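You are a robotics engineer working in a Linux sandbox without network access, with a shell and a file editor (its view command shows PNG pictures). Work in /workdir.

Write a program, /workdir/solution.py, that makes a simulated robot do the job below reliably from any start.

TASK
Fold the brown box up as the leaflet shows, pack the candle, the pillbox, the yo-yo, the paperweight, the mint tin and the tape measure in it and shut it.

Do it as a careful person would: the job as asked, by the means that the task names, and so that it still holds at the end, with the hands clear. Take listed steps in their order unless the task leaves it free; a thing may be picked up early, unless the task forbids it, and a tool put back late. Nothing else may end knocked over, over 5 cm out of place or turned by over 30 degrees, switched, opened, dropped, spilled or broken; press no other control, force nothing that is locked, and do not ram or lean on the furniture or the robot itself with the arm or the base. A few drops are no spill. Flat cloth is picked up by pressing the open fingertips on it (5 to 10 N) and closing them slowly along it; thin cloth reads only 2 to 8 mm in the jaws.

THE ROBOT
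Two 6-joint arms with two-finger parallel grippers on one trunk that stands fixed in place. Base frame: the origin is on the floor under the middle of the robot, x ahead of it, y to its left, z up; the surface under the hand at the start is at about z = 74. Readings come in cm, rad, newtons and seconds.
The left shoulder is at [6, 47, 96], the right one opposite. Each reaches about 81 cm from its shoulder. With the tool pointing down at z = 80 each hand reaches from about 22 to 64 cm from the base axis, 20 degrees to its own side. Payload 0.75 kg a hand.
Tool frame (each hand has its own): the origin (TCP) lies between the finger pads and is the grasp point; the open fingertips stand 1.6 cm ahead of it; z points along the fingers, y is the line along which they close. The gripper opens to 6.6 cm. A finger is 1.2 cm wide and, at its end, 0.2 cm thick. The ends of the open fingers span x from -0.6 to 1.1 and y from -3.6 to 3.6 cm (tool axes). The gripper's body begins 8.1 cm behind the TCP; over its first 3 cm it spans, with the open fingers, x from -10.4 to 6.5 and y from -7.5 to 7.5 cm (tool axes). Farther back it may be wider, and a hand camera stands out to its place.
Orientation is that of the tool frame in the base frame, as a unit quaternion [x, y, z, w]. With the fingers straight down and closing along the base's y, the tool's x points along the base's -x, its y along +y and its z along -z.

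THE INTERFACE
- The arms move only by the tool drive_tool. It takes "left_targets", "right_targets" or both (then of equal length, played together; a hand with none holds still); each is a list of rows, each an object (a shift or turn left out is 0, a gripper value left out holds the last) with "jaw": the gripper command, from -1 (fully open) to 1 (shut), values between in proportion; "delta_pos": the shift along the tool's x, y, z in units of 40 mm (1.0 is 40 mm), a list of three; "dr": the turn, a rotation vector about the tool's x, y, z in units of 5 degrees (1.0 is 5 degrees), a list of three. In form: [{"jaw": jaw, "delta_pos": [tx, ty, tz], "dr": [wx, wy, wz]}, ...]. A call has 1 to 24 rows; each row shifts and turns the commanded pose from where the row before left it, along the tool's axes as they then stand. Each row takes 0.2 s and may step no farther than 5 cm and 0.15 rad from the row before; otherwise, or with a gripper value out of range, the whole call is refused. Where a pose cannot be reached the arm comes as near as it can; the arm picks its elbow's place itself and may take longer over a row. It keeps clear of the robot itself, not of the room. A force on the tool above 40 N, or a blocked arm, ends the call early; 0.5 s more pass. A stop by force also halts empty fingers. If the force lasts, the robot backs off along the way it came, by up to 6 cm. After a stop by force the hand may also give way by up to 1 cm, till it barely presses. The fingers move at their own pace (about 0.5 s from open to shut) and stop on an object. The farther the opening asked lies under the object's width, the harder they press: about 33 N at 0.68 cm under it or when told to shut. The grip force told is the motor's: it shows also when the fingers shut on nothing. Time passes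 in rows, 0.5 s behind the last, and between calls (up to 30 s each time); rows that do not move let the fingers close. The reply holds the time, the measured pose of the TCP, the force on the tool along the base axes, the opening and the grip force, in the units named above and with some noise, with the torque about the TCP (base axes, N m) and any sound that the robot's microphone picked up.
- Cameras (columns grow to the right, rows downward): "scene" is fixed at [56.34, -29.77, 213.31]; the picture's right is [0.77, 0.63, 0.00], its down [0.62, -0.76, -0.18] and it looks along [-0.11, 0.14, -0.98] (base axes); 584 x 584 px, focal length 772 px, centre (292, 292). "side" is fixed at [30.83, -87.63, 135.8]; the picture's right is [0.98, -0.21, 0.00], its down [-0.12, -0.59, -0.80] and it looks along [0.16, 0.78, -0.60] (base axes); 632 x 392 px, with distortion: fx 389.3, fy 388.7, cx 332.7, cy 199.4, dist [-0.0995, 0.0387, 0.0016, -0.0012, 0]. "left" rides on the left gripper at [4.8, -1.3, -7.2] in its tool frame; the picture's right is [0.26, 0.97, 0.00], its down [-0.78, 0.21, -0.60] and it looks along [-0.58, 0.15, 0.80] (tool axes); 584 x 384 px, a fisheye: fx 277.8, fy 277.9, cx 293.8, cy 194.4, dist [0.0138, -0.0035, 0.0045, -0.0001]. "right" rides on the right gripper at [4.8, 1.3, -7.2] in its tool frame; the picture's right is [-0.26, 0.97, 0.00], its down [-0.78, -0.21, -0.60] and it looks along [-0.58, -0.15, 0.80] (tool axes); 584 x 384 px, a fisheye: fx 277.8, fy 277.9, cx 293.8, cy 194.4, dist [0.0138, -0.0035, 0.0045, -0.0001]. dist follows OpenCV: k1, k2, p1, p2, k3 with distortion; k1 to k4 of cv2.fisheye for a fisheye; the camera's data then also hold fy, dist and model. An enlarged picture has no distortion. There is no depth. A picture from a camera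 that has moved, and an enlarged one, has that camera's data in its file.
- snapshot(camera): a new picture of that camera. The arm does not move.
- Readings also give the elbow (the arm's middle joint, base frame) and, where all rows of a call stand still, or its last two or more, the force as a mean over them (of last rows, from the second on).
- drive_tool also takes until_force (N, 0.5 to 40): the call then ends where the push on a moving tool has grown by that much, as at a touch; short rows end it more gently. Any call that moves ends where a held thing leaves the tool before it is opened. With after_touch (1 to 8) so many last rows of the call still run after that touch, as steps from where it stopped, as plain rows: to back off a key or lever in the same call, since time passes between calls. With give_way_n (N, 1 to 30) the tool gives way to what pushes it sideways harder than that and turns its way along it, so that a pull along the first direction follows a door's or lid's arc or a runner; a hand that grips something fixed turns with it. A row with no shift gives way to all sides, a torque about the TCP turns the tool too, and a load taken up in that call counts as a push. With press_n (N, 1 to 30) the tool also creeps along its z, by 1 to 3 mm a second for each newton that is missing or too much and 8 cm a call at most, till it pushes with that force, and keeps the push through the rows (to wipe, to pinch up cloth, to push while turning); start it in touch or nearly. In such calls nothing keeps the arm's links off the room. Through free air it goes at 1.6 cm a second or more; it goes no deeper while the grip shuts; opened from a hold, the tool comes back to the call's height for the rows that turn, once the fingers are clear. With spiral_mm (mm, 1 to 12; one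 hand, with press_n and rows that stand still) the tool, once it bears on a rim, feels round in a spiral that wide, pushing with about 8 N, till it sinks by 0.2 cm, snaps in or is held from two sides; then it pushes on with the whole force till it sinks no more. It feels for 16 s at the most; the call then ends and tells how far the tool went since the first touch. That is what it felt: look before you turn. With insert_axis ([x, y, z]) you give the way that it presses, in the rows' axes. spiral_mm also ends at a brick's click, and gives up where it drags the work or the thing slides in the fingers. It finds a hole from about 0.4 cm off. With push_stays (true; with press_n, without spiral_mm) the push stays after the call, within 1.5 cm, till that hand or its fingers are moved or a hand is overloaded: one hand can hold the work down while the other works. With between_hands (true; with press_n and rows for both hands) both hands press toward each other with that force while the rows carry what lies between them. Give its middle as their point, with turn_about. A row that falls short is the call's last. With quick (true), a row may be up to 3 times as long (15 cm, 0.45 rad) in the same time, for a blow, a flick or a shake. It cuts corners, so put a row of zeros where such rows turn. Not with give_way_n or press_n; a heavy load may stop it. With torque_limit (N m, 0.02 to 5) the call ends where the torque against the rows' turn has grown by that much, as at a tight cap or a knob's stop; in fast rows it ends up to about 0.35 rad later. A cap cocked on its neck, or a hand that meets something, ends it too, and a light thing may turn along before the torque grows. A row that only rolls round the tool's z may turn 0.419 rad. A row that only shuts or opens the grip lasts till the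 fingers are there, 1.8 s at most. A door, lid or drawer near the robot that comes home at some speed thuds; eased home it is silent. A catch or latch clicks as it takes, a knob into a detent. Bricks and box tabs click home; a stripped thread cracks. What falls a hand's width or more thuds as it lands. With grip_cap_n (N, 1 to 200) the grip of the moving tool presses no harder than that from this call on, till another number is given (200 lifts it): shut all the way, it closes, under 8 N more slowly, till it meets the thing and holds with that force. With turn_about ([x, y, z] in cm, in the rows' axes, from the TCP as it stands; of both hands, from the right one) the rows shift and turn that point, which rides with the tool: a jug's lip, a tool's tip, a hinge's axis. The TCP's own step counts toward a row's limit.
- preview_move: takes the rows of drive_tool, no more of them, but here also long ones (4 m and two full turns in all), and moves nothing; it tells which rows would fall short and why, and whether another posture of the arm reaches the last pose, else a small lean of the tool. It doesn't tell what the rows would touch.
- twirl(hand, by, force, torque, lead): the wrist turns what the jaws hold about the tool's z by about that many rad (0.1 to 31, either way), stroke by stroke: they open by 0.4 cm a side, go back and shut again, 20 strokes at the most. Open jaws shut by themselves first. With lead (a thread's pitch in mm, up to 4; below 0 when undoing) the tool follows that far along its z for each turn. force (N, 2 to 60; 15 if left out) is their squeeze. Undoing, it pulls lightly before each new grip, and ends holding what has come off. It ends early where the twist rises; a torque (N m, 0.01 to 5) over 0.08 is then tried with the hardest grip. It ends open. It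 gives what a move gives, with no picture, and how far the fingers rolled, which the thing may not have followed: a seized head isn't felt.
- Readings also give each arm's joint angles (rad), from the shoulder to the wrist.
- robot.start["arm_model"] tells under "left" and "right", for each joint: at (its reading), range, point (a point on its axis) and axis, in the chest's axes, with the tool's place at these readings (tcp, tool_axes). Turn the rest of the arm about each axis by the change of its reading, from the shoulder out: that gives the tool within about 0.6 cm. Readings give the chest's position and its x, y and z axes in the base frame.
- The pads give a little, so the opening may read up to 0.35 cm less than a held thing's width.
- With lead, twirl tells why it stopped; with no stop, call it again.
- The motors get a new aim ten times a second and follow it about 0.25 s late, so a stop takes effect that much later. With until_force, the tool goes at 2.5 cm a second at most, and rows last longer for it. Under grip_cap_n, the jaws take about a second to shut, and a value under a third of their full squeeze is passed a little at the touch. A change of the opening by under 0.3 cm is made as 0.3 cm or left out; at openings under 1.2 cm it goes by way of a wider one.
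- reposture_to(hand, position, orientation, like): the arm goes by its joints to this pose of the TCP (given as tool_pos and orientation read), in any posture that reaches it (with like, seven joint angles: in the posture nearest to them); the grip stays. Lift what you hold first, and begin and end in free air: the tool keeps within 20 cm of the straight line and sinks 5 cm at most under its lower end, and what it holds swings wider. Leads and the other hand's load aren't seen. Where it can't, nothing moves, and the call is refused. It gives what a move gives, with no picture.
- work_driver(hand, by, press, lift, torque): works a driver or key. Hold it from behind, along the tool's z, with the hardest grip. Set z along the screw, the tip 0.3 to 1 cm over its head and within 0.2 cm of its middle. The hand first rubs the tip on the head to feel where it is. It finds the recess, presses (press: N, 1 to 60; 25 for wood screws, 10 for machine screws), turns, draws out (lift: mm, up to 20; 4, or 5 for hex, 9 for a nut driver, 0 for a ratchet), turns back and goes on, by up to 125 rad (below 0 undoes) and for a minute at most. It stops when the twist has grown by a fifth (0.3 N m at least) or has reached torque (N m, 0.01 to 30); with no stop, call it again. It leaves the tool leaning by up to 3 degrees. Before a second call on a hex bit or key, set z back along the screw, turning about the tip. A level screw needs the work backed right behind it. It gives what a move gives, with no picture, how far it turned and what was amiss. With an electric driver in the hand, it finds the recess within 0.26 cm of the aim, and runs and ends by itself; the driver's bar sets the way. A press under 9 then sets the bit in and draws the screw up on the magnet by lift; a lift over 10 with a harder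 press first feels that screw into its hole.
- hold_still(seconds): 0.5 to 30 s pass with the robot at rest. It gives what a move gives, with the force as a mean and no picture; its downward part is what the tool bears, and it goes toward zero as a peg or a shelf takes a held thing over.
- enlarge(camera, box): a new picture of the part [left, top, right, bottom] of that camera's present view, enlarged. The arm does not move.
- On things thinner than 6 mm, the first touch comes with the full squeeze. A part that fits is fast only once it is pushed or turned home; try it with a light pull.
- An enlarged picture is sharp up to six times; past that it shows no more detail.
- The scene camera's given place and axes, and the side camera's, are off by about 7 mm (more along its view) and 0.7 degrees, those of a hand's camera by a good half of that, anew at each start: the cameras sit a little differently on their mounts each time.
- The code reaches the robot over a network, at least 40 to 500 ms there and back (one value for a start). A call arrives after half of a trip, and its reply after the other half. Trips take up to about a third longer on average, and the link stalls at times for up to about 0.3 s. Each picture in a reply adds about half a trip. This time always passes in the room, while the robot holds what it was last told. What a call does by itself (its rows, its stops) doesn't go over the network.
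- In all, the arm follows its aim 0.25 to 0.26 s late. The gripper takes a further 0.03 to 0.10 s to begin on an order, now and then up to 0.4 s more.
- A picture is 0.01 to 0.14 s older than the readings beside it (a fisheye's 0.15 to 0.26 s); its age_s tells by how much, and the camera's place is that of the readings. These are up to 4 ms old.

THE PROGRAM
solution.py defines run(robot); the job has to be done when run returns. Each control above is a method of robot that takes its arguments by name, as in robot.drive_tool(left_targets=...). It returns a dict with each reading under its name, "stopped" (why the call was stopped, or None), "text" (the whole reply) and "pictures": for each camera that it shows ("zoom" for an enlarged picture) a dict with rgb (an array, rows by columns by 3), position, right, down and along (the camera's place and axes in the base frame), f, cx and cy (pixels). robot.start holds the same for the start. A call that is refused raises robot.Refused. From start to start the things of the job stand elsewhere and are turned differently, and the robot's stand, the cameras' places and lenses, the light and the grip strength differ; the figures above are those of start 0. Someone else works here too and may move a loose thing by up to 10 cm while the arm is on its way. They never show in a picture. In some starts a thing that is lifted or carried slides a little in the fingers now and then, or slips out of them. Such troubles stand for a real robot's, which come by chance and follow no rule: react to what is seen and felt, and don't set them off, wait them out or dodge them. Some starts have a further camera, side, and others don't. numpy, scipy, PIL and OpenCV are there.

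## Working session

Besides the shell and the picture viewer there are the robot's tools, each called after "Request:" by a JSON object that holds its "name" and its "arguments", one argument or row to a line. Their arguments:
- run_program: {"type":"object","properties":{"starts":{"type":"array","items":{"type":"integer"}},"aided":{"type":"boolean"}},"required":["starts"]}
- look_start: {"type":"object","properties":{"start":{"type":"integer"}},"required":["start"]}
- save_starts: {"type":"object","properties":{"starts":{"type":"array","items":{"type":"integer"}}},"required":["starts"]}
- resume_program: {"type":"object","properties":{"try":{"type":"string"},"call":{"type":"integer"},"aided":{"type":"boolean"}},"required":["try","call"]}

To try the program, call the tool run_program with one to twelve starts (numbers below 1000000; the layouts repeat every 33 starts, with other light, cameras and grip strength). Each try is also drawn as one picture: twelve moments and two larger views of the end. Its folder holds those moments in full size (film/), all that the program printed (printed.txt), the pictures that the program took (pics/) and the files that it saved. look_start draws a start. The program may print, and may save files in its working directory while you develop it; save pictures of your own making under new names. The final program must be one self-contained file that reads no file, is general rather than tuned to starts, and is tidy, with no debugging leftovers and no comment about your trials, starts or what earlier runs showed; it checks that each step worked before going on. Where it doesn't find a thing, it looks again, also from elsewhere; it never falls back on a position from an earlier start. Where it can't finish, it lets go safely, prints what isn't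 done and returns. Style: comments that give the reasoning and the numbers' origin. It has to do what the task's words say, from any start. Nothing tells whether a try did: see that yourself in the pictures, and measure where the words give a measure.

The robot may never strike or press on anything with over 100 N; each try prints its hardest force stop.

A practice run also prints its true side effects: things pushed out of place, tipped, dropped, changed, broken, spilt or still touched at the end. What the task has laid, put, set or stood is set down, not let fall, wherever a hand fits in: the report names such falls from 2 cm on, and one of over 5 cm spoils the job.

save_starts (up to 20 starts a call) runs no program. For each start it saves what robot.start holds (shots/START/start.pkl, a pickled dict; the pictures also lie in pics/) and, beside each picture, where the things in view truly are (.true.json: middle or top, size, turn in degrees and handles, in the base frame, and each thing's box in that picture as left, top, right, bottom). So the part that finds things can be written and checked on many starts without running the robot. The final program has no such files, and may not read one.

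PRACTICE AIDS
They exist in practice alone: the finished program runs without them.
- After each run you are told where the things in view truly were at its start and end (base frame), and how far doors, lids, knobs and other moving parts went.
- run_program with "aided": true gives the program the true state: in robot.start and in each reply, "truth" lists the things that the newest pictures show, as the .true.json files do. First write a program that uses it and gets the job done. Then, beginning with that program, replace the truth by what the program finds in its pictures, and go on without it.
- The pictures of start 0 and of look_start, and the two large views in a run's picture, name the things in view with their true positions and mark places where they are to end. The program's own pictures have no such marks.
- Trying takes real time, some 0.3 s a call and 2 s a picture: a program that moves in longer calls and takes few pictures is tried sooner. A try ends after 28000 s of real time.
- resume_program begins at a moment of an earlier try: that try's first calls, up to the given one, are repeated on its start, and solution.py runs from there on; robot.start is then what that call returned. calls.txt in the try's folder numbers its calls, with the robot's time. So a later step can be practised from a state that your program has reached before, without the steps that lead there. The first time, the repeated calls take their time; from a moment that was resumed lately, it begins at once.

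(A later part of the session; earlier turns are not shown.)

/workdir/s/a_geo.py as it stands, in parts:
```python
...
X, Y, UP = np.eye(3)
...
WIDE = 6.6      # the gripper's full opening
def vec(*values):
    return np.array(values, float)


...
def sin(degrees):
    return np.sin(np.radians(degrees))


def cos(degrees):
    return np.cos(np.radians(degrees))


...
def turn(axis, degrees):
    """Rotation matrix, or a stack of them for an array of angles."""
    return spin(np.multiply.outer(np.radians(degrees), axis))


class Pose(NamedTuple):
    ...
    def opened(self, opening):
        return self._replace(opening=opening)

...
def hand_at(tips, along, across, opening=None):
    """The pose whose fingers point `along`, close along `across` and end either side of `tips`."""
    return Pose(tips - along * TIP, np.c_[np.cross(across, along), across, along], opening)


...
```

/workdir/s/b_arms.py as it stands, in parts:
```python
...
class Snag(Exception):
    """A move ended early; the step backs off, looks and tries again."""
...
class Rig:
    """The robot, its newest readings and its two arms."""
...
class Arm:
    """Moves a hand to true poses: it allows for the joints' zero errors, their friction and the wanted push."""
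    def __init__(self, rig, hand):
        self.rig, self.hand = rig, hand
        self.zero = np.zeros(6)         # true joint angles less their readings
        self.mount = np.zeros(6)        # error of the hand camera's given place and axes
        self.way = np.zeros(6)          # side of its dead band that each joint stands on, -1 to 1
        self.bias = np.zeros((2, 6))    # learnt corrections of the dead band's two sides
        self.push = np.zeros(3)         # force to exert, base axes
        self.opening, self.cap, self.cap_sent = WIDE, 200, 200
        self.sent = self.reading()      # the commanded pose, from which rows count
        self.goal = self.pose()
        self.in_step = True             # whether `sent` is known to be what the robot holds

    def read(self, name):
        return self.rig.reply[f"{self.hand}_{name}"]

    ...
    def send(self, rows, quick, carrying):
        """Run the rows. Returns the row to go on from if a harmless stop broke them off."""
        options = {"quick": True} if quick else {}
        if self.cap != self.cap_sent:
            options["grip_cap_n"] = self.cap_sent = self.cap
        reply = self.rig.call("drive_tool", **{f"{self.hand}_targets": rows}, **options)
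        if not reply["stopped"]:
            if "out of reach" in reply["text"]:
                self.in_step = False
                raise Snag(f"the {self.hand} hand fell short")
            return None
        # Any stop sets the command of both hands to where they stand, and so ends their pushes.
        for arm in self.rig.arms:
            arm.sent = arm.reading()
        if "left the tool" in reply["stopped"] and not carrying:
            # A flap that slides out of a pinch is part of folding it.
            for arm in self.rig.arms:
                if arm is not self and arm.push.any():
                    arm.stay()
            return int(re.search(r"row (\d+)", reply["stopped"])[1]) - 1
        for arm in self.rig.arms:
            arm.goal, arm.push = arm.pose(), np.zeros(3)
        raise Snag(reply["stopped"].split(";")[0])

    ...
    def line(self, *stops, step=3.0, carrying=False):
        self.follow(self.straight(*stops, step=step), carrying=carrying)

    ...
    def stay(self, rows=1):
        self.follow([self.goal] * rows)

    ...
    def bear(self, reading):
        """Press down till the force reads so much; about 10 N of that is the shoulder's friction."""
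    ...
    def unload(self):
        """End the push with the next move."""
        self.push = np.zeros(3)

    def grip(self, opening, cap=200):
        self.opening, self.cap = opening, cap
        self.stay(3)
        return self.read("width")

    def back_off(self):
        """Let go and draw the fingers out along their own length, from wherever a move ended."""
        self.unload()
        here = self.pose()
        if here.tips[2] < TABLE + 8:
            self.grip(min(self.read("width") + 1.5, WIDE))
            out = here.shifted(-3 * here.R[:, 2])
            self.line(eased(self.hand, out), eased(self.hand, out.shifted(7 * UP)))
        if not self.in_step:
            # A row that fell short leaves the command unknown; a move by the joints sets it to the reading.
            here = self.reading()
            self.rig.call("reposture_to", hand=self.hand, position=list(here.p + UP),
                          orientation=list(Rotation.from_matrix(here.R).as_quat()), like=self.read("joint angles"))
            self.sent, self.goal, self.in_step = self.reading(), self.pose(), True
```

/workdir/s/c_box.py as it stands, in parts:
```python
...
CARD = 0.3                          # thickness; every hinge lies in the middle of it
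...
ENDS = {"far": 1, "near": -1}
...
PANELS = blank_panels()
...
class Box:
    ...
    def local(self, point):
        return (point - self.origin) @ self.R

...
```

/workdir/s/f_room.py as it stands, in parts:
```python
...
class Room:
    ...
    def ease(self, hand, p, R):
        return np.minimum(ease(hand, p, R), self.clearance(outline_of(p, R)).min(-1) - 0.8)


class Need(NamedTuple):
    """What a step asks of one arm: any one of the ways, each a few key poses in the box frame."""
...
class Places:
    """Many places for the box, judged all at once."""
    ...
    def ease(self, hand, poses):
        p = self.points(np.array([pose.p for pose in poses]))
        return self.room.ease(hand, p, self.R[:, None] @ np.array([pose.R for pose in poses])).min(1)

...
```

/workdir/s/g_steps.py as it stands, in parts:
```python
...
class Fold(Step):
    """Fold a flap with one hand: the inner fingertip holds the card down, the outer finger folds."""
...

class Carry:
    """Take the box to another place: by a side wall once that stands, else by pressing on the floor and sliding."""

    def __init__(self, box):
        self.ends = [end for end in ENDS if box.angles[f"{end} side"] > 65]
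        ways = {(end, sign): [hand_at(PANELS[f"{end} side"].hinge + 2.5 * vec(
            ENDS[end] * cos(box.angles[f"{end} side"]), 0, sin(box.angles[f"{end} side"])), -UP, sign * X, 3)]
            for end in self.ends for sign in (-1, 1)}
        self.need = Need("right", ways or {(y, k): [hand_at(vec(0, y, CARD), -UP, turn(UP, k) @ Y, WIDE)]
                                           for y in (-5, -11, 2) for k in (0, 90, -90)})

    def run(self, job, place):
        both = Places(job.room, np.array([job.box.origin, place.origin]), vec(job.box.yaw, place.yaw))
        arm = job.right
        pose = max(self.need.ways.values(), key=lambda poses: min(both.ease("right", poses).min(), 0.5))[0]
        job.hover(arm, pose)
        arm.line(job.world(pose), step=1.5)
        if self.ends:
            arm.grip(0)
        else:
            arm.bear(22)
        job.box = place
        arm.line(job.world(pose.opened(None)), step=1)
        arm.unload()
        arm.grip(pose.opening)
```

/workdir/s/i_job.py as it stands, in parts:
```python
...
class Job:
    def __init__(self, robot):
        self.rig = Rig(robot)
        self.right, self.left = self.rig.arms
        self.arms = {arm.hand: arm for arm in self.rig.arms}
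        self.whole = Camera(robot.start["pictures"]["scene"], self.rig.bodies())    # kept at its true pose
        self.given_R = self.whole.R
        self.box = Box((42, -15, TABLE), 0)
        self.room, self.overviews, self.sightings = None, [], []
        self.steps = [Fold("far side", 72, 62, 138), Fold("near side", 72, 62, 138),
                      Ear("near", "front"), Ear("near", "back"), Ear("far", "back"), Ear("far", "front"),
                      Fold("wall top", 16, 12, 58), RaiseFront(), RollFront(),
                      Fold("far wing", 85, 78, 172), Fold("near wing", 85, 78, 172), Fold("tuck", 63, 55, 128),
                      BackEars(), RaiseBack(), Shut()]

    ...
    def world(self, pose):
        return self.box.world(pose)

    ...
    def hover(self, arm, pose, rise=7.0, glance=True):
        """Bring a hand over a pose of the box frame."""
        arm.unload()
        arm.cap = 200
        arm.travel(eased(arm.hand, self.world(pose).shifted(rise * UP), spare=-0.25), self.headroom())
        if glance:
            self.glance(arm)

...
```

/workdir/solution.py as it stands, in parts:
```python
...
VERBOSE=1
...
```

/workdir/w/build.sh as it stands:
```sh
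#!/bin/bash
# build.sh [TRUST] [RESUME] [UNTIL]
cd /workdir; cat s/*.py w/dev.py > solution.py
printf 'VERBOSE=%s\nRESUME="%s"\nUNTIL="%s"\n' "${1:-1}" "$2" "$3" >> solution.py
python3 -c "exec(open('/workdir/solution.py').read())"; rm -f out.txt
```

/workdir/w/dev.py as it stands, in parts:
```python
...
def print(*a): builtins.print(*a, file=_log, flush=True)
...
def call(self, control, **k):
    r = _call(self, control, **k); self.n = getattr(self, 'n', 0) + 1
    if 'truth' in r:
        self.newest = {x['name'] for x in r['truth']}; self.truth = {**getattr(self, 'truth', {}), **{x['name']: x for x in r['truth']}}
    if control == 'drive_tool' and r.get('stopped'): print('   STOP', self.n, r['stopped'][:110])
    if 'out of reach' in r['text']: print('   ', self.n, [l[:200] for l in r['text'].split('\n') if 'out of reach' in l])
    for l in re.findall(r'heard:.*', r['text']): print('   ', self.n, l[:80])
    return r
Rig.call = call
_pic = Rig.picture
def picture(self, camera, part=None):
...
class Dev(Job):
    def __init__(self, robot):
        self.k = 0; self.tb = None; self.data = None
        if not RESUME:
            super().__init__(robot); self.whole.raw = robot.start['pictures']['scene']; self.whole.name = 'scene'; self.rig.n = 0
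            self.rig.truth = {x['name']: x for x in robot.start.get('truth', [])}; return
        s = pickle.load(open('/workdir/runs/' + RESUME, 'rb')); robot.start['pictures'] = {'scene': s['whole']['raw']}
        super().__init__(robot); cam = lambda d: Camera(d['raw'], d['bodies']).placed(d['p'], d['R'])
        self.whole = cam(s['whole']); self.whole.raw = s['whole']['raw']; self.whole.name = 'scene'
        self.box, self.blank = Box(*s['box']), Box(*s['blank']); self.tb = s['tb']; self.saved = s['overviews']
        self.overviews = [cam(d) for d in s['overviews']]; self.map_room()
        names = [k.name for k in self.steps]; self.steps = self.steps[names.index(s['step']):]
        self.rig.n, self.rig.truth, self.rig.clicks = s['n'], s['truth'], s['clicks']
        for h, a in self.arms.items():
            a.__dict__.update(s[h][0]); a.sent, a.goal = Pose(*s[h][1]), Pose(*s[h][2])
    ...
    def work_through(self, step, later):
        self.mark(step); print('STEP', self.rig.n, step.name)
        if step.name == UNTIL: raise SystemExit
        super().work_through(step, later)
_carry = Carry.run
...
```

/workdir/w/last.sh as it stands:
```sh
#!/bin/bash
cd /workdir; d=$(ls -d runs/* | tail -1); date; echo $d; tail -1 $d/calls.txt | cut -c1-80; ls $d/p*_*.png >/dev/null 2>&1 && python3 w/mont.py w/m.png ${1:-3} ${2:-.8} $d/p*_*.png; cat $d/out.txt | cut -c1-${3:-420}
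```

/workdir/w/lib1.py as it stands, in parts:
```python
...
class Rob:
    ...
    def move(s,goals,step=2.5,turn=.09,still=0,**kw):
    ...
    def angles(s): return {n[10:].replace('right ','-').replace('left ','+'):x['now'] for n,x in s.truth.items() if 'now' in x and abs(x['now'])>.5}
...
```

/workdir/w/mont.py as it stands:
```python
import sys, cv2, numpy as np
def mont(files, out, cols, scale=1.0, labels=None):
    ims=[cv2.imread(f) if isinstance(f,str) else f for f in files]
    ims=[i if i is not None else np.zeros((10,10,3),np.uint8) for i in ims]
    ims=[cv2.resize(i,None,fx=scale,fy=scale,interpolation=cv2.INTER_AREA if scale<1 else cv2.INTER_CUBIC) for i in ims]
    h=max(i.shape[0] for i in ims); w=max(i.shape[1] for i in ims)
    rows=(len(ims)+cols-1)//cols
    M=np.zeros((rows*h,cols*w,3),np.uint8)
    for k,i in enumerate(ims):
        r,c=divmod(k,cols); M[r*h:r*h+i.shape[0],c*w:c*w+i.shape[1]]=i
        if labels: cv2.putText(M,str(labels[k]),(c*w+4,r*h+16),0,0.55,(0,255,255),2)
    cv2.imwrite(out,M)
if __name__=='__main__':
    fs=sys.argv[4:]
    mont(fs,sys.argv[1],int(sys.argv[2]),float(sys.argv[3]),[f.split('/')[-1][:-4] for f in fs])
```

```bash
cd /workdir; cat > w/ed.py <<'E'
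def sub(path,a,b):
    path='/workdir/'+path; s=open(path).read(); assert s.count(a)==1,(path,a,s.count(a)); open(path,'w').write(s.replace(a,b))
def cut(path,a,b,new):
    path='/workdir/'+path; s=open(path).read(); assert s.count(a)==1,(a,s.count(a)); i=s.index(a); j=s.index(b,i) if b else len(s); open(path,'w').write(s[:i]+new+s[j:])
E
python3 - <<'E'
exec(open('w/ed.py').read())
sub('s/b_arms.py','''        """End the push with the next move."""
        self.push = np.zeros(3)
''','''        """End the push before the hand moves on, or it would drag the card along."""
        if self.push.any():
            self.push = np.zeros(3)
            self.stay(2)
''')
sub('s/b_arms.py','''        self.opening, self.cap = opening, cap
        self.stay(3)''','''        self.opening, self.cap = opening, cap
        self.stay(2)''')
sub('s/b_arms.py','''        self.unload()
        here = self.pose()''','''        self.push = np.zeros(3)
        here = self.pose()''')
sub('s/i_job.py','Fold("far side", 72, 62, 138), Fold("near side", 72, 62, 138)','Fold("far side", 78, 66, 155), Fold("near side", 78, 66, 155)')
cut('s/g_steps.py','class Carry:',None,'''class Carry:
    """Take the box to another place: by a side wall that stands, or by pressing on the floor and sliding it."""

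    def __init__(self, box):
        ways = {}
        for end, s in ENDS.items():
            angle = box.angles[f"{end} side"]
            grip = PANELS[f"{end} side"].hinge + 2.5 * vec(s * cos(angle), 0, sin(angle))
            ways.update({("grip", end, k): [hand_at(grip, -UP, k * X, 3)] for k in (-1, 1) if angle > 62})
        spots = (0,) if box.angles["far side"] > 20 else (-5, -11, 2)
        ways.update({("press", y, k): [hand_at(vec(0, y, CARD), -UP, turn(UP, k) @ Y, WIDE)]
                     for y in spots for k in (0, 90, -90)})
        self.need = Need("right", ways)

    def run(self, job, place):
        arm, ways = job.right, self.need.ways
        both = Places(job.room, np.array([job.box.origin, place.origin]), vec(job.box.yaw, place.yaw))
        way = max(ways, key=lambda k: min(both.ease("right", ways[k]).min(), 0.5))
        pose = ways[way][0]
        job.hover(arm, pose)
        arm.line(job.world(pose), step=1.5)
        if way[0] == "grip":
            arm.grip(0)
        else:
            arm.bear(22)
        job.box = place
        arm.line(job.world(pose.opened(None)), step=1)
        arm.unload()
        arm.grip(pose.opening)
''')
sub('w/dev.py','''_pic = Rig.picture''','''_trace = open('trace.txt', 'w'); JOB = []
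_send = Arm.send
def send(self, rows, quick, carrying):
    goal = self.goal
    try: return _send(self, rows, quick, carrying)
    finally:
        b = JOB[0].box; builtins.print(self.rig.n, f'{self.rig.reply["time_s"]:.0f}', self.hand[0], len(rows), 'Q' * quick, b.local(goal.tips), 'e', (self.pose().tips - goal.tips) @ b.R, 'F', vec(*self.read('ft_force')).round(), f'p{np.linalg.norm(self.push):.0f} w{self.opening:.1f}/{self.read("width")} f{self.read("finger_force")}',
            'way', self.way.round().astype(int), 'b', (self.bias[:, :3] * 1000).round().astype(int).ravel(), file=_trace, flush=True)
Arm.send = send
_pic = Rig.picture''')
sub('w/dev.py','self.k = 0;','JOB.append(self); self.k = 0;')
sub('w/dev.py',"r['stopped'][:110])","r['stopped'][11:70])")
sub('w/dev.py',"        super().work_through(step, later)","""        self.snags = 0
        super().work_through(step, later)
    def attempt(self, work, hinges=()):
        def w():
            try: work()
            except Snag:
                self.snags = getattr(self, 'snags', 0) + 1
                if self.snags > 2 and VERBOSE: print(traceback.format_exc()[-500:]); raise SystemExit
                raise
        super().attempt(w, hinges)""")
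sub('s/b_arms.py','''raise Snag(reply["stopped"].split(";")[0])''','''raise Snag(re.split(r"[;(]", reply["stopped"].split(": ", 1)[-1])[0].strip())''')
E
w/build.sh 1 053_start0/state_52.pkl ""
```

```text
(no output)
```

Request:
{"name": "resume_program", "arguments": {
  "try": "053_start0",
  "call": 52,
  "aided": true
}}

```text
start 0: the program ran to its end; ended at 901 s after 503 calls; force stops 1, the hardest at 40 N; side effects: none; picture: runs/055_start0/film.png
truly, at the start (base frame, cm): brown box middle [41.4, -15.2, 74.1], turned -172.0 degrees; candle middle [34.2, 22.2, 76.2], turned -90.0 degrees; brown box inside top [41.5, -15.3, 74.3], turned -172.0 degrees; pillbox middle [34.2, 13.2, 75.8], turned -90.0 degrees; yo-yo middle [43.2, 22.1, 76.2], turned -90.0 degrees; paperweight middle [43.2, 13.1, 75.9], turned -90.0 degrees; mint tin middle [52.2, 22.1, 75.7], turned -90.0 degrees; tape measure middle [51.9, 13.1, 75.7], turned -90.0 degrees; blue kit board middle [43.2, 17.6, 74.4], turned -90.0 degrees; brown box right front ear middle [27.7, -5.7, 74.1], turned to -0.0 degrees (shut 90.0, open 0.0); brown box wall top middle [39.7, -1.8, 74.1], turned to -0.0 degrees (shut 90.0, open 0.0); brown box front wall middle [40.0, -4.3, 74.1], turned to -0.0 degrees (shut 90.0, open 0.0); brown box inner wall middle [39.3, 0.8, 74.1], turned to 0.0 degrees (shut 90.0, open 0.0); brown box right side middle [29.1, -16.8, 74.1], turned to 0.0 degrees (shut 90.0, open 0.0); brown box left front ear middle [52.3, -2.4, 74.1], turned to -0.0 degrees (shut 90.0, open 0.0); brown box right back ear middle [30.6, -27.6, 74.1], turned to 0.0 degrees (shut 90.0, open 0.0)
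truly, at the end (base frame, cm): brown box middle [41.0, -11.5, 74.1], turned -175.0 degrees; candle middle [34.2, 22.2, 76.2], turned -90.0 degrees; brown box inside top [41.0, -11.7, 74.3], turned -175.0 degrees; pillbox middle [34.2, 13.2, 75.8], turned -90.0 degrees; yo-yo middle [43.2, 22.1, 76.2], turned -90.0 degrees; paperweight middle [43.2, 13.2, 75.9], turned -90.0 degrees; mint tin middle [52.2, 22.1, 75.7], turned -90.0 degrees; tape measure middle [52.0, 13.1, 75.7], turned -90.0 degrees; brown box right lid wing middle [31.6, -34.1, 74.2], turned to 1.0 degrees (shut 90.0, open 0.0); brown box right back ear middle [34.1, -21.5, 76.4], turned to 66.4 degrees (shut 90.0, open 0.0); blue kit board middle [43.2, 17.7, 74.4], turned -90.0 degrees; brown box right side middle [30.9, -12.5, 76.4], turned to 90.0 degrees (shut 90.0, open 0.0); brown box lid middle [43.0, -32.8, 74.2], turned to -0.0 degrees (shut 90.0, open 0.0); brown box back wall middle [42.0, -22.4, 74.2], turned to 0.0 degrees (shut 90.0, open 0.0); brown box lid flap middle [43.9, -42.7, 74.2], turned to 0.1 degrees (shut 90.0, open 0.0); brown box wall top middle [40.2, -3.2, 78.7], turned to 81.7 degrees (shut 90.0, open 0.0)
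truly, parts that move: brown box right front ear turns from 90 (shut) to 0 (open) degrees: -0 at the start, -10.2 to 136.5 on the way, 89.6 at the end; brown box wall top turns from 90 (shut) to 0 (open) degrees: -0 at the start, -0.1 to 98.1 on the way, 81.7 at the end; brown box front wall turns from 90 (shut) to 0 (open) degrees: -0 at the start, -0.2 to 92.5 on the way, 89.4 at the end; brown box inner wall turns from 90 (shut) to 0 (open) degrees: 0 at the start, -0.5 to 108.7 on the way, 97.2 at the end; brown box right side turns from 90 (shut) to 0 (open) degrees: 0 at the start, 0 to 141 on the way, 90 at the end; brown box left front ear turns from 90 (shut) to 0 (open) degrees: -0 at the start, -20 to 123.8 on the way, 89.6 at the end; brown box right back ear turns from 90 (shut) to 0 (open) degrees: 0 at the start, -10.4 to 134.5 on the way, 66.4 at the end; brown box right lid wing turns from 90 (shut) to 0 (open) degrees: 0 at the start, 0 to 1.1 on the way, 1 at the end
```

```bash
cd /workdir; w/last.sh 3 .8 200 | sed 's/err \[[^]]*\] //'
```

```text
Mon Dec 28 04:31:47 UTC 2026
runs/055_start0
555 901.3 s enlarge
STEP 52 folding the far side
   STOP 66 row 2 (right hand): the held thing left the tool; the comma
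  look 71 t101 [ 40.4 -15.6] 8 fs28
  look 91 t135 [ 39.3 -15.6] 9 fs77
   glance r 64 1.0 [-0.  -0.1  0.3] 
  look 110 t165 [ 38.2 -15.7] 10 fs83
STEP 110 folding the near side
  carry to [ 40. -13.] 0.0
   glance r 86 0.66 [ 0.  -0.  -0.2] 
  look 120 t187 [ 40.  -12.7] 0 
   STOP 136 row 2 (right hand): the held thing left the tool; the comma
  look 141 t222 [ 40.4 -12.8] -1 ns30
  look 158 t249 [ 42.8 -12.5] -1 ns42/41
   way r (1, -10) 1.7
  look 176 t277 [ 44.9 -12.3] -1 ns76/75
   way r (1, -18) 1.7
  look 194 t305 [ 46.1 -12. ] -2 ns81/80
STEP 194 turning the near front ear in
   STOP 197 row 3 (right hand): the force on the tool passed its limit 
Stopped (the force on the tool passed its limit at 40 N); looking again.
  look 201 t317 [ 45.9 -12.1] -1 ns71/70 nfe0/-1
  look 222 t346 [ 45.8 -11.7] -1 ns78/77 nfe67/68
STEP 222 turning the near back ear in
   way r (24, -1) 3.5
  look 241 t371 [ 43.8 -11.5] 1 ns64/63 nbe67/68
STEP 241 turning the far back ear in
  carry to [ 36. -15.] 0.0
  look 251 t391 [ 36.5 -14.6] 4 
   way r (24, -1) 3.4
  look 270 t422 [ 36.6 -14.4] 4 fs71 fbe61
STEP 270 turning the far front ear in
  carry to [ 35. -15.] 4.0
  look 280 t443 [ 35.1 -14.8] 4 
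   way r (20, 1) 1.5
   glance r 42 0.36 [-0.  -0.1  0. ] the box has moved
Stopped (the box has moved); looking again.
  look 288 t462 [ 35.1 -14.8] 3 fs83 ffe0 fbe59
   way r (20, 1) 1.5
  look 309 t496 [ 34.7 -15.5] 4 fs70 ffe60
STEP 309 folding the wall top
   STOP 324 row 2 (right hand): the held thing left the tool; the comma
  look 329 t537 [ 34.8 -16.5] 4 T21
STEP 329 raising the front wall
  carry to [ 37. -11.] 24.0
  look 339 t559 [ 37.7 -10.6] 26 T28/18 fs81
   way l 8 0.1
   glance r 57 0.46 [ 0.2 -0.1  0.2] 
  look 356 t593 [ 38.2 -10.3] 26 F41 T24/19 fs73 ffe68/69
STEP 356 rolling the inner wall into its slots
   STOP 375 row 3 (left hand): the held thing left the tool; the comman
  look 400 t658 [ 38.4 -10.7] 26 F90 T37/80 fs78 ffe74 ns75/89 nfe70/90
   glance r 77 0.56 [ 0.1  0.1 -0. ] 
    421 heard: click, click
  look 445 t727 [ 38.7 -11.6] 26 F90 T36/81 fs88 ffe80 ns78/90 nfe71/90
  carry to [ 39. -10.] 8.0
   glance r 64 0.61 [0. 0. 0.] 
  look 455 t753 [39.3 -9.5] 8 T36/81 ns88/90 nfe78
  look 505 t826 [ 40.1 -10.6] 6 F89 T39/82 nfe84
   way l -6 1.4
  look 555 t901 [ 40.6 -11.8] 5 F89 T39/82
Giving up: rolling the inner wall into its slots does not take. Not done: rolling the inner wall into its slots, folding the far wing, folding the near wing, folding the tuck, squaring the back ears, 
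```

```bash
cd /workdir; wc -l s/*.py w/dev.py; cat s/a_geo.py s/b_arms.py
```

```text
  212 s/a_geo.py
  224 s/b_arms.py
  169 s/c_box.py
  118 s/d_cam.py
  185 s/e_fit.py
  179 s/f_room.py
  559 s/g_steps.py
  207 s/i_job.py
  117 w/dev.py
 1970 total
"""Fold a roll-end mailer box from its flat blank, pack six things in it and shut it.

Lengths are in cm, forces in N, angles in degrees unless they are joint angles or named as radians.

The job follows the leaflet: side walls, ears, front wall, inner wall into its slots, lid wings and tuck,
back wall; then the things go in and the lid is shut. Every step runs in a loop of look, check, act, so a
step that did not take, or a thing that was moved, is simply met again from what the pictures show.

Two facts shape all the folding. The creases are stiffer than the blank is heavy, so a flap only folds
while something holds the card beside its crease. And a crease springs back to about 0.55 of the angle it
was bent to, less 5 degrees, so a flap that has to stand upright is first bent nearly double.
"""
import copy
import re
from typing import NamedTuple, Optional

import cv2
import numpy as np
from scipy.optimize import least_squares
from scipy.spatial.transform import Rotation

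# ------------------------------------------------------------------------------------------------ geometry

X, Y, UP = np.eye(3)
TABLE = 74.0    # height of the table top in the base frame
TIP = 1.75      # from the TCP to where the fingertips bear on a surface
WIDE = 6.6      # the gripper's full opening


def vec(*values):
    return np.array(values, float)


def unit(v):
    return v / np.linalg.norm(v, axis=-1, keepdims=True)


def sin(degrees):
    return np.sin(np.radians(degrees))


def cos(degrees):
    return np.cos(np.radians(degrees))


def spin(rotation_vector):
    return Rotation.from_rotvec(rotation_vector).as_matrix()


def rotation_vector(matrix):
    return Rotation.from_matrix(matrix).as_rotvec()


def turn(axis, degrees):
    """Rotation matrix, or a stack of them for an array of angles."""
    return spin(np.multiply.outer(np.radians(degrees), axis))


class Pose(NamedTuple):
    """Place and axes of the tool, with the opening to ask for there (None keeps the last)."""
    p: np.ndarray
    R: np.ndarray
    opening: Optional[float] = None

    def shifted(self, by):
        return self._replace(p=self.p + by)

    def turned(self, rotation, about):
        return self._replace(p=about + rotation @ (self.p - about), R=rotation @ self.R)

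    def pitched(self, degrees, about):
        """Leant about the closing line, which leaves the pads' planes as they are."""
        return self.turned(turn(self.R[:, 1], degrees), about)

    def opened(self, opening):
        return self._replace(opening=opening)

    @property
    def tips(self):
        """The point midway between the fingertips."""
        return self.p + self.R[:, 2] * TIP


def hand_at(tips, along, across, opening=None):
    """The pose whose fingers point `along`, close along `across` and end either side of `tips`."""
    return Pose(tips - along * TIP, np.c_[np.cross(across, along), across, along], opening)


def straddle(tip, out, roll, width, sign, opening=None):
    """One fingertip on `tip`, the other `width` away in the direction `out` raised by `roll`.

    `sign` picks between the two hand orientations that do this."""
    across = out * cos(roll) + UP * sin(roll)
    return hand_at(tip + across * width / 2, out * sin(roll) - UP * cos(roll), sign * across, opening)


def straddle_outer(tip, out, roll, width, sign, opening=None):
    """As `straddle`, but `tip` is the place of the outer fingertip."""
    return straddle(tip - (out * cos(roll) + UP * sin(roll)) * width, out, roll, width, sign, opening)


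# ----------------------------------------------------------------------------------------------- arm model
# Link lengths and joint ranges are those of robot.start["arm_model"]; the arms mirror each other.

SIDE = {"right": 1, "left": -1}
UPPER_ARM, FOREARM, HAND = vec(6, 0, 30), 30.0, 19.97
JOINT_RANGE = np.array([[-3.05, 3.05], [-1.81, 1.22], [0.04, 3.1], [-3.05, 3.05], [-1.83, 2.19],
                        [-3.05, 3.05]])
# Radians that each joint yields per N m; the drives are soft enough to press by aiming past a surface.
SOFTNESS = vec(6, 2.5, 2.5, 10, 14, 40) / 1000
# Half the dead band, in radians, by which friction leaves each joint short of its aim.
DEAD_BAND = vec(2, 12.5, 6, 4, 3, 5) / 1000
# Points on the hand's outline in tool axes: fingers, finger rail, hand camera and the larger camera housing.
HAND_OUTLINE = np.array([(x, s * y, z) for s in (1, -1) for x, y, z in (
    (0.3, 3.5, 1.6), (0, 4.8, -1.4), (0, 5.4, -2.8), (0, 6, -4.4), (2.5, 7.5, -7.3), (-2.5, 7.5, -7.3),
    (6.2, 2, -6.6), (-10.7, 2.5, -9))])


def shoulder(hand):
    return vec(6, -47 * SIDE[hand], 96)


def linkage(hand, q):
    """Tool place and axes at these joint angles, with a point on each joint's axis and its direction."""
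    mirror = SIDE[hand]
    p, R, points, axes = shoulder(hand), np.eye(3), [], []
    links = (0 * UP, UPPER_ARM, FOREARM * UP, 0 * UP, 0 * UP, HAND * UP)
    for angle, axis, link in zip(q, (mirror * UP, Y, Y, mirror * UP, Y, mirror * UP), links):
        points.append(p)
        axes.append(R @ axis)
        R = R @ spin(axis * angle)
        p = p + R @ link
    return p, R, np.array(points), np.array(axes)


def forward(hand, q):
    return Pose(*linkage(hand, q)[:2])


def inverse(hand, p, R):
    """Elbow-up joint angles for one pose or for arrays of poses; NaN where the arm is too short."""
    wrist = p - R[..., 2] * HAND - shoulder(hand)
    out = np.hypot(wrist[..., 0], wrist[..., 1])
    upper, kink = np.linalg.norm(UPPER_ARM), np.arctan2(UPPER_ARM[0], UPPER_ARM[2])
    with np.errstate(invalid="ignore"):
        elbow = np.arccos((out ** 2 + wrist[..., 2] ** 2 - upper ** 2 - FOREARM ** 2) / (2 * upper * FOREARM))
    heading = np.arctan2(wrist[..., 1], wrist[..., 0])
    lift = np.arctan2(out, wrist[..., 2]) - np.arctan2(FOREARM * np.sin(elbow), upper + FOREARM * np.cos(elbow))
    ch, sh, cp, sp = np.cos(heading), np.sin(heading), np.cos(lift + elbow), np.sin(lift + elbow)
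    forearm = np.stack([np.stack([ch * cp, sh * cp, -sp], -1), np.stack([-sh, ch, 0 * ch], -1),
                        np.stack([ch * sp, sh * sp, cp], -1)], -2)
    M, mirror = forearm @ R, SIDE[hand]
    return np.stack([mirror * heading, lift - kink, elbow + kink, mirror * np.arctan2(M[..., 1, 2], M[..., 0, 2]),
                     np.arccos(np.clip(M[..., 2, 2], -1, 1)),
                     mirror * np.arctan2(M[..., 2, 1], -M[..., 2, 0])], -1)


def body_of(hand, q, opening=WIDE):
    """Balls, as rows of centre and radius, that cover the arm and its hand."""
    p, R, points, _ = linkage(hand, q)
    links = [(*(a + (b - a) * k), 6.0) for a, b in ((points[1], points[2]), (points[2], points[4]))
             for k in np.linspace(0, 1, 7)]
    fingers = [(0.3, s * (opening / 2 + 0.27 * k), TIP - k, 0.9 + 0.3 * k) for s in (1, -1)
               for k in (0, 1, 2.2, 3.6, 5.2)]
    balls = np.array(fingers + [(0, 5, -9, 4), (0, -5, -9, 4), (0, 0, -13, 7), (-7.5, 0, -12, 5), (5, 0, -8, 2.5)])
    return np.r_[links, np.c_[p + balls[:, :3] @ R.T, balls[:, 3]]]


def hidden_by(balls, eye, points):
    """Which of the points the balls hide from the eye."""
    centres, radii = balls[:, :3] - eye, balls[:, 3]
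    squares = (centres ** 2).sum(1)
    along = unit(points - eye) @ centres.T
    return ((along > 0) & (squares - along ** 2 < radii ** 2) & (squares > (radii + 2) ** 2)).any(-1)


def outline_of(p, R):
    return p[..., None, :] + HAND_OUTLINE @ np.swapaxes(R, -1, -2)


def ease(hand, p, R):
    """How much room, roughly in cm, the arm has to spare at these poses; below 0 it cannot work there.

    It keeps off the stretched elbow, the straight wrist, the joints' ends (the shoulder needs some travel
    left to press with) and the robot's own platform, which the robot refuses to come nearer than x = 18."""
    q = inverse(hand, p, R)
    stretch = 60.0 - np.linalg.norm(p - R[..., 2] * HAND - shoulder(hand), axis=-1)
    body = outline_of(p, R)
    platform = (body[..., 0] - np.where(body[..., 2] < 86, 18.5, 15.5)).min(-1)
    joints = np.minimum.reduce([(1.16 - q[..., 1]) * 25, (q[..., 4] - 0.27) * 12, (2.1 - q[..., 4]) * 12,
                                (2.9 - abs(q[..., 3])) * 12, (2.95 - abs(q[..., 5])) * 12])
    return np.fmin(np.minimum(stretch, platform), joints)


def reaches(hand, poses, spare=0.0):
    return ease(hand, np.array([k.p for k in poses]), np.array([k.R for k in poses])).min() >= spare


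def eased(hand, pose, about=None, spare=0.0):
    """The pose leant toward the shoulder, about the fingertips, just as far as it takes to reach it."""
    axis = unit(np.cross(pose.p - shoulder(hand), UP))
    leant = [pose.turned(turn(axis, k), pose.tips if about is None else about) for k in range(45)]
    room = ease(hand, np.array([k.p for k in leant]), np.array([k.R for k in leant]))
    return leant[np.argmax(np.minimum(room, spare))]


def shoulder_load(points, axes, R):
    """Torque of the arm's own weight on the shoulder, in N m, from the link masses of this kind of arm."""
    masses = ((0.8, points[1] * 0.3 + points[2] * 0.7), (0.32, points[2] * 0.65 + points[4] * 0.35),
              (0.41, points[2] * 0.15 + points[4] * 0.85), (0.12, points[4] + R @ vec(0, 0, 4.5)),
              (0.6, points[4] + R @ vec(-1.2, 0, 9.5)))
    return sum(axes[1] @ np.cross((centre - points[1]) / 100, -9.81 * kg * UP) for kg, centre in masses)


# -------------------------------------------------------------------------------------------------- motion

class Snag(Exception):
    """A move ended early; the step backs off, looks and tries again."""


class Unfinished(Exception):
    """A step cannot be done."""


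class Rig:
    """The robot, its newest readings and its two arms."""

    def __init__(self, robot):
        self.robot, self.reply, self.clicks = robot, robot.start, 0
        self.right, self.left = Arm(self, "right"), Arm(self, "left")
        self.arms = (self.right, self.left)

    def call(self, control, **arguments):
        self.reply = {**self.reply, **getattr(self.robot, control)(**arguments)}      # pictures come without readings
        for line in re.findall(r"heard:.*", self.reply["text"]):
            self.clicks += line.count("click")
        return self.reply

    def picture(self, camera, part=None):
        if part is None:
            picture = self.call("snapshot", camera=camera)["pictures"][camera]
        else:
            picture = self.call("enlarge", camera=camera, box=[int(k) for k in part])["pictures"]["zoom"]
        return Camera(picture, self.bodies())

    def bodies(self):
        return np.concatenate([arm.body() for arm in self.arms])


class Arm:
    """Moves a hand to true poses: it allows for the joints' zero errors, their friction and the wanted push."""

    def __init__(self, rig, hand):
        self.rig, self.hand = rig, hand
        self.zero = np.zeros(6)         # true joint angles less their readings
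        self.mount = np.zeros(6)        # error of the hand camera's given place and axes
        self.way = np.zeros(6)          # side of its dead band that each joint stands on, -1 to 1
        self.bias = np.zeros((2, 6))    # learnt corrections of the dead band's two sides
        self.push = np.zeros(3)         # force to exert, base axes
        self.opening, self.cap, self.cap_sent = WIDE, 200, 200
        self.sent = self.reading()      # the commanded pose, from which rows count
        self.goal = self.pose()
        self.in_step = True             # whether `sent` is known to be what the robot holds

    def read(self, name):
        return self.rig.reply[f"{self.hand}_{name}"]

    def reading(self):
        return Pose(vec(*self.read("tool_pos")), Rotation.from_quat(self.read("orientation")).as_matrix())

    def joints(self):
        return vec(*self.read("joint angles"))[[0, 1, 3, 4, 5, 6]]      # the third reading is no real joint

    def pose(self):
        """The true pose; the tool reading adds the digits that the rounded joint readings lack."""
        q = self.joints()
        return forward(self.hand, q + self.zero).shifted(self.reading().p - forward(self.hand, q).p)

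    def body(self):
        return body_of(self.hand, self.joints() + self.zero, self.read("width"))

    def solve(self, pose):
        q = inverse(self.hand, pose.p, pose.R)
        if np.isnan(q).any():
            raise Snag(f"a pose is out of the {self.hand} arm's reach")
        return q

    def aim(self, pose):
        """The pose to command so that the hand comes to `pose` and pushes as asked."""
        q = self.solve(pose)
        moved = np.nan_to_num(q - inverse(self.hand, self.goal.p, self.goal.R))
        self.way = np.clip(self.way + moved / 0.002, -1, 1)
        p, R, points, axes = linkage(self.hand, q)
        give = SOFTNESS * (np.cross(axes, p - points) @ self.push) / 100
        # While pressing, the shoulder's dead band must stay taken up toward the push, or the push is lost.
        self.way[1] = np.clip(self.way[1] + 4 * give[1] / DEAD_BAND[1], -1, 1)
        sag = vec(0.5, 3 + 2.6 * (shoulder_load(points, axes, R) - 6.6), 1, 0, 0, 0) / 1000
        friction = DEAD_BAND * self.way + self.bias.mean(0) + (self.bias[1] - self.bias[0]) / 2 * self.way
        self.goal = pose.opened(None)
        return forward(self.hand, q - self.zero - sag + friction + give)

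    def rows_to(self, pose, quick):
        aim = self.aim(pose)
        if pose.opening is not None:
            self.opening = pose.opening
        shift, twist = aim.p - self.sent.p, rotation_vector(self.sent.R.T @ aim.R)
        count = int(max(np.linalg.norm(shift) / 4.8, np.linalg.norm(twist) / 0.148) / (3 if quick else 1)) + 1
        rows = [{"jaw": float(np.clip(1 - 2 * self.opening / WIDE, -1, 1)),
                 "delta_pos": list((self.sent.R @ spin(twist * k / count)).T @ shift / count / 4),
                 "dr": list(np.degrees(twist) / count / 5)} for k in range(count)]
        self.sent = aim
        return rows

    def follow(self, poses, quick=False, carrying=False):
        """Pass through the poses, about one to a row."""
        poses = list(poses)
        for pose in poses:
            self.solve(pose)
        while poses:
            rows, owners = [], []
            while poses and len(rows) < 20:
                more = self.rows_to(poses[0], quick)
                rows += more
                owners += [poses.pop(0)] * len(more)
            for first in range(0, len(rows), 24):
                row = self.send(rows[first:first + 24], quick, carrying)
                if row is not None:
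                    poses = owners[first + row:] + poses
                    self.goal = poses[0].opened(None)
                    break

    def send(self, rows, quick, carrying):
        """Run the rows. Returns the row to go on from if a harmless stop broke them off."""
        options = {"quick": True} if quick else {}
        if self.cap != self.cap_sent:
            options["grip_cap_n"] = self.cap_sent = self.cap
        reply = self.rig.call("drive_tool", **{f"{self.hand}_targets": rows}, **options)
        if not reply["stopped"]:
            if "out of reach" in reply["text"]:
                self.in_step = False
                raise Snag(f"the {self.hand} hand fell short")
            return None
        # Any stop sets the command of both hands to where they stand, and so ends their pushes.
        for arm in self.rig.arms:
            arm.sent = arm.reading()
        if "left the tool" in reply["stopped"] and not carrying:
            # A flap that slides out of a pinch is part of folding it.
            for arm in self.rig.arms:
                if arm is not self and arm.push.any():
                    arm.stay()
            return int(re.search(r"row (\d+)", reply["stopped"])[1]) - 1
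        for arm in self.rig.arms:
            arm.goal, arm.push = arm.pose(), np.zeros(3)
        raise Snag(re.split(r"[;(]", reply["stopped"].split(": ", 1)[-1])[0].strip())

    def straight(self, *stops, step=3.0, start=None):
        """Poses on straight lines through the stops."""
        poses, last = [], start or self.goal
        for stop in stops:
            shift, twist = stop.p - last.p, rotation_vector(last.R.T @ stop.R)
            count = int(max(np.linalg.norm(shift) / step, np.linalg.norm(twist) / min(0.11, step / 20))) + 1
            poses += [Pose(last.p + shift * k, last.R @ spin(twist * k), stop.opening)
                      for k in np.arange(1, count + 1) / count]
            last = stop
        return poses

    def line(self, *stops, step=3.0, carrying=False):
        self.follow(self.straight(*stops, step=step), carrying=carrying)

    def travel(self, pose, height=9.0, carrying=False):
        """Go up till the fingertips are `height` over the table, across by the joints, and down to `pose`."""
        def lifted(k):
            return eased(self.hand, k.shifted(UP * max(0.0, TABLE + height - k.tips[2])), spare=-0.25)

        start, end = lifted(self.goal), lifted(pose)
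        a, b = self.solve(start), self.solve(end)
        pace = 0.6 if carrying else 1.0
        count = int(max(abs(b - a)[:3].sum() / 0.1, abs(b - a)[3:].max() / 0.3) / pace) + 1
        across = [forward(self.hand, a + (b - a) * k / count).opened(pose.opening) for k in range(1, count + 1)]
        # Quick rows cut corners unless a still row stands in each; the last lets the arm come to rest.
        rise = self.straight(start) + [start] if np.linalg.norm(start.p - self.goal.p) > 0.3 else []
        drop = [end] + self.straight(pose, start=end) if np.linalg.norm(end.p - pose.p) > 0.3 else []
        self.follow(rise + across + drop + [pose], quick=True, carrying=carrying)

    def stay(self, rows=1):
        self.follow([self.goal] * rows)

    def settle(self, within=0.1, tries=3):
        """Close the gap that friction leaves between goal and pose, and remember what it took."""
        for _ in range(tries):
            if np.linalg.norm(self.pose().p - self.goal.p) <= within:
                return
            gap = self.solve(self.goal) - self.solve(self.pose())
            large = abs(gap) > vec(1, 1, 1, 3, 3, 6) / 1000
            backward = large & (np.sign(gap) != np.sign(self.way))
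            self.way[backward] = 0.6 * np.sign(gap[backward])
            self.bias[(gap > 0).astype(int), np.arange(6)] += np.where(large & ~backward, gap, 0)
            self.bias = np.clip(self.bias, -0.02, 0.02)     # a larger gap is a contact, not friction
            self.stay()

    def bear(self, reading):
        """Press down till the force reads so much; about 10 N of that is the shoulder's friction."""
        self.push = -UP * max(reading - 14, 4)
        self.stay(2)
        for _ in range(4):
            missing = reading - self.read("ft_force")[2]
            if missing < 2.5:
                return
            self.push = self.push - UP * min(missing, 13) * 0.9
            self.stay(2)

    def unload(self):
        """End the push before the hand moves on, or it would drag the card along."""
        if self.push.any():
            self.push = np.zeros(3)
            self.stay(2)

    def grip(self, opening, cap=200):
        self.opening, self.cap = opening, cap
        self.stay(2)
        return self.read("width")

    def back_off(self):
        """Let go and draw the fingers out along their own length, from wherever a move ended."""
        self.push = np.zeros(3)
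        here = self.pose()
        if here.tips[2] < TABLE + 8:
            self.grip(min(self.read("width") + 1.5, WIDE))
            out = here.shifted(-3 * here.R[:, 2])
            self.line(eased(self.hand, out), eased(self.hand, out.shifted(7 * UP)))
        if not self.in_step:
            # A row that fell short leaves the command unknown; a move by the joints sets it to the reading.
            here = self.reading()
            self.rig.call("reposture_to", hand=self.hand, position=list(here.p + UP),
                          orientation=list(Rotation.from_matrix(here.R).as_quat()), like=self.read("joint angles"))
            self.sent, self.goal, self.in_step = self.reading(), self.pose(), True
```

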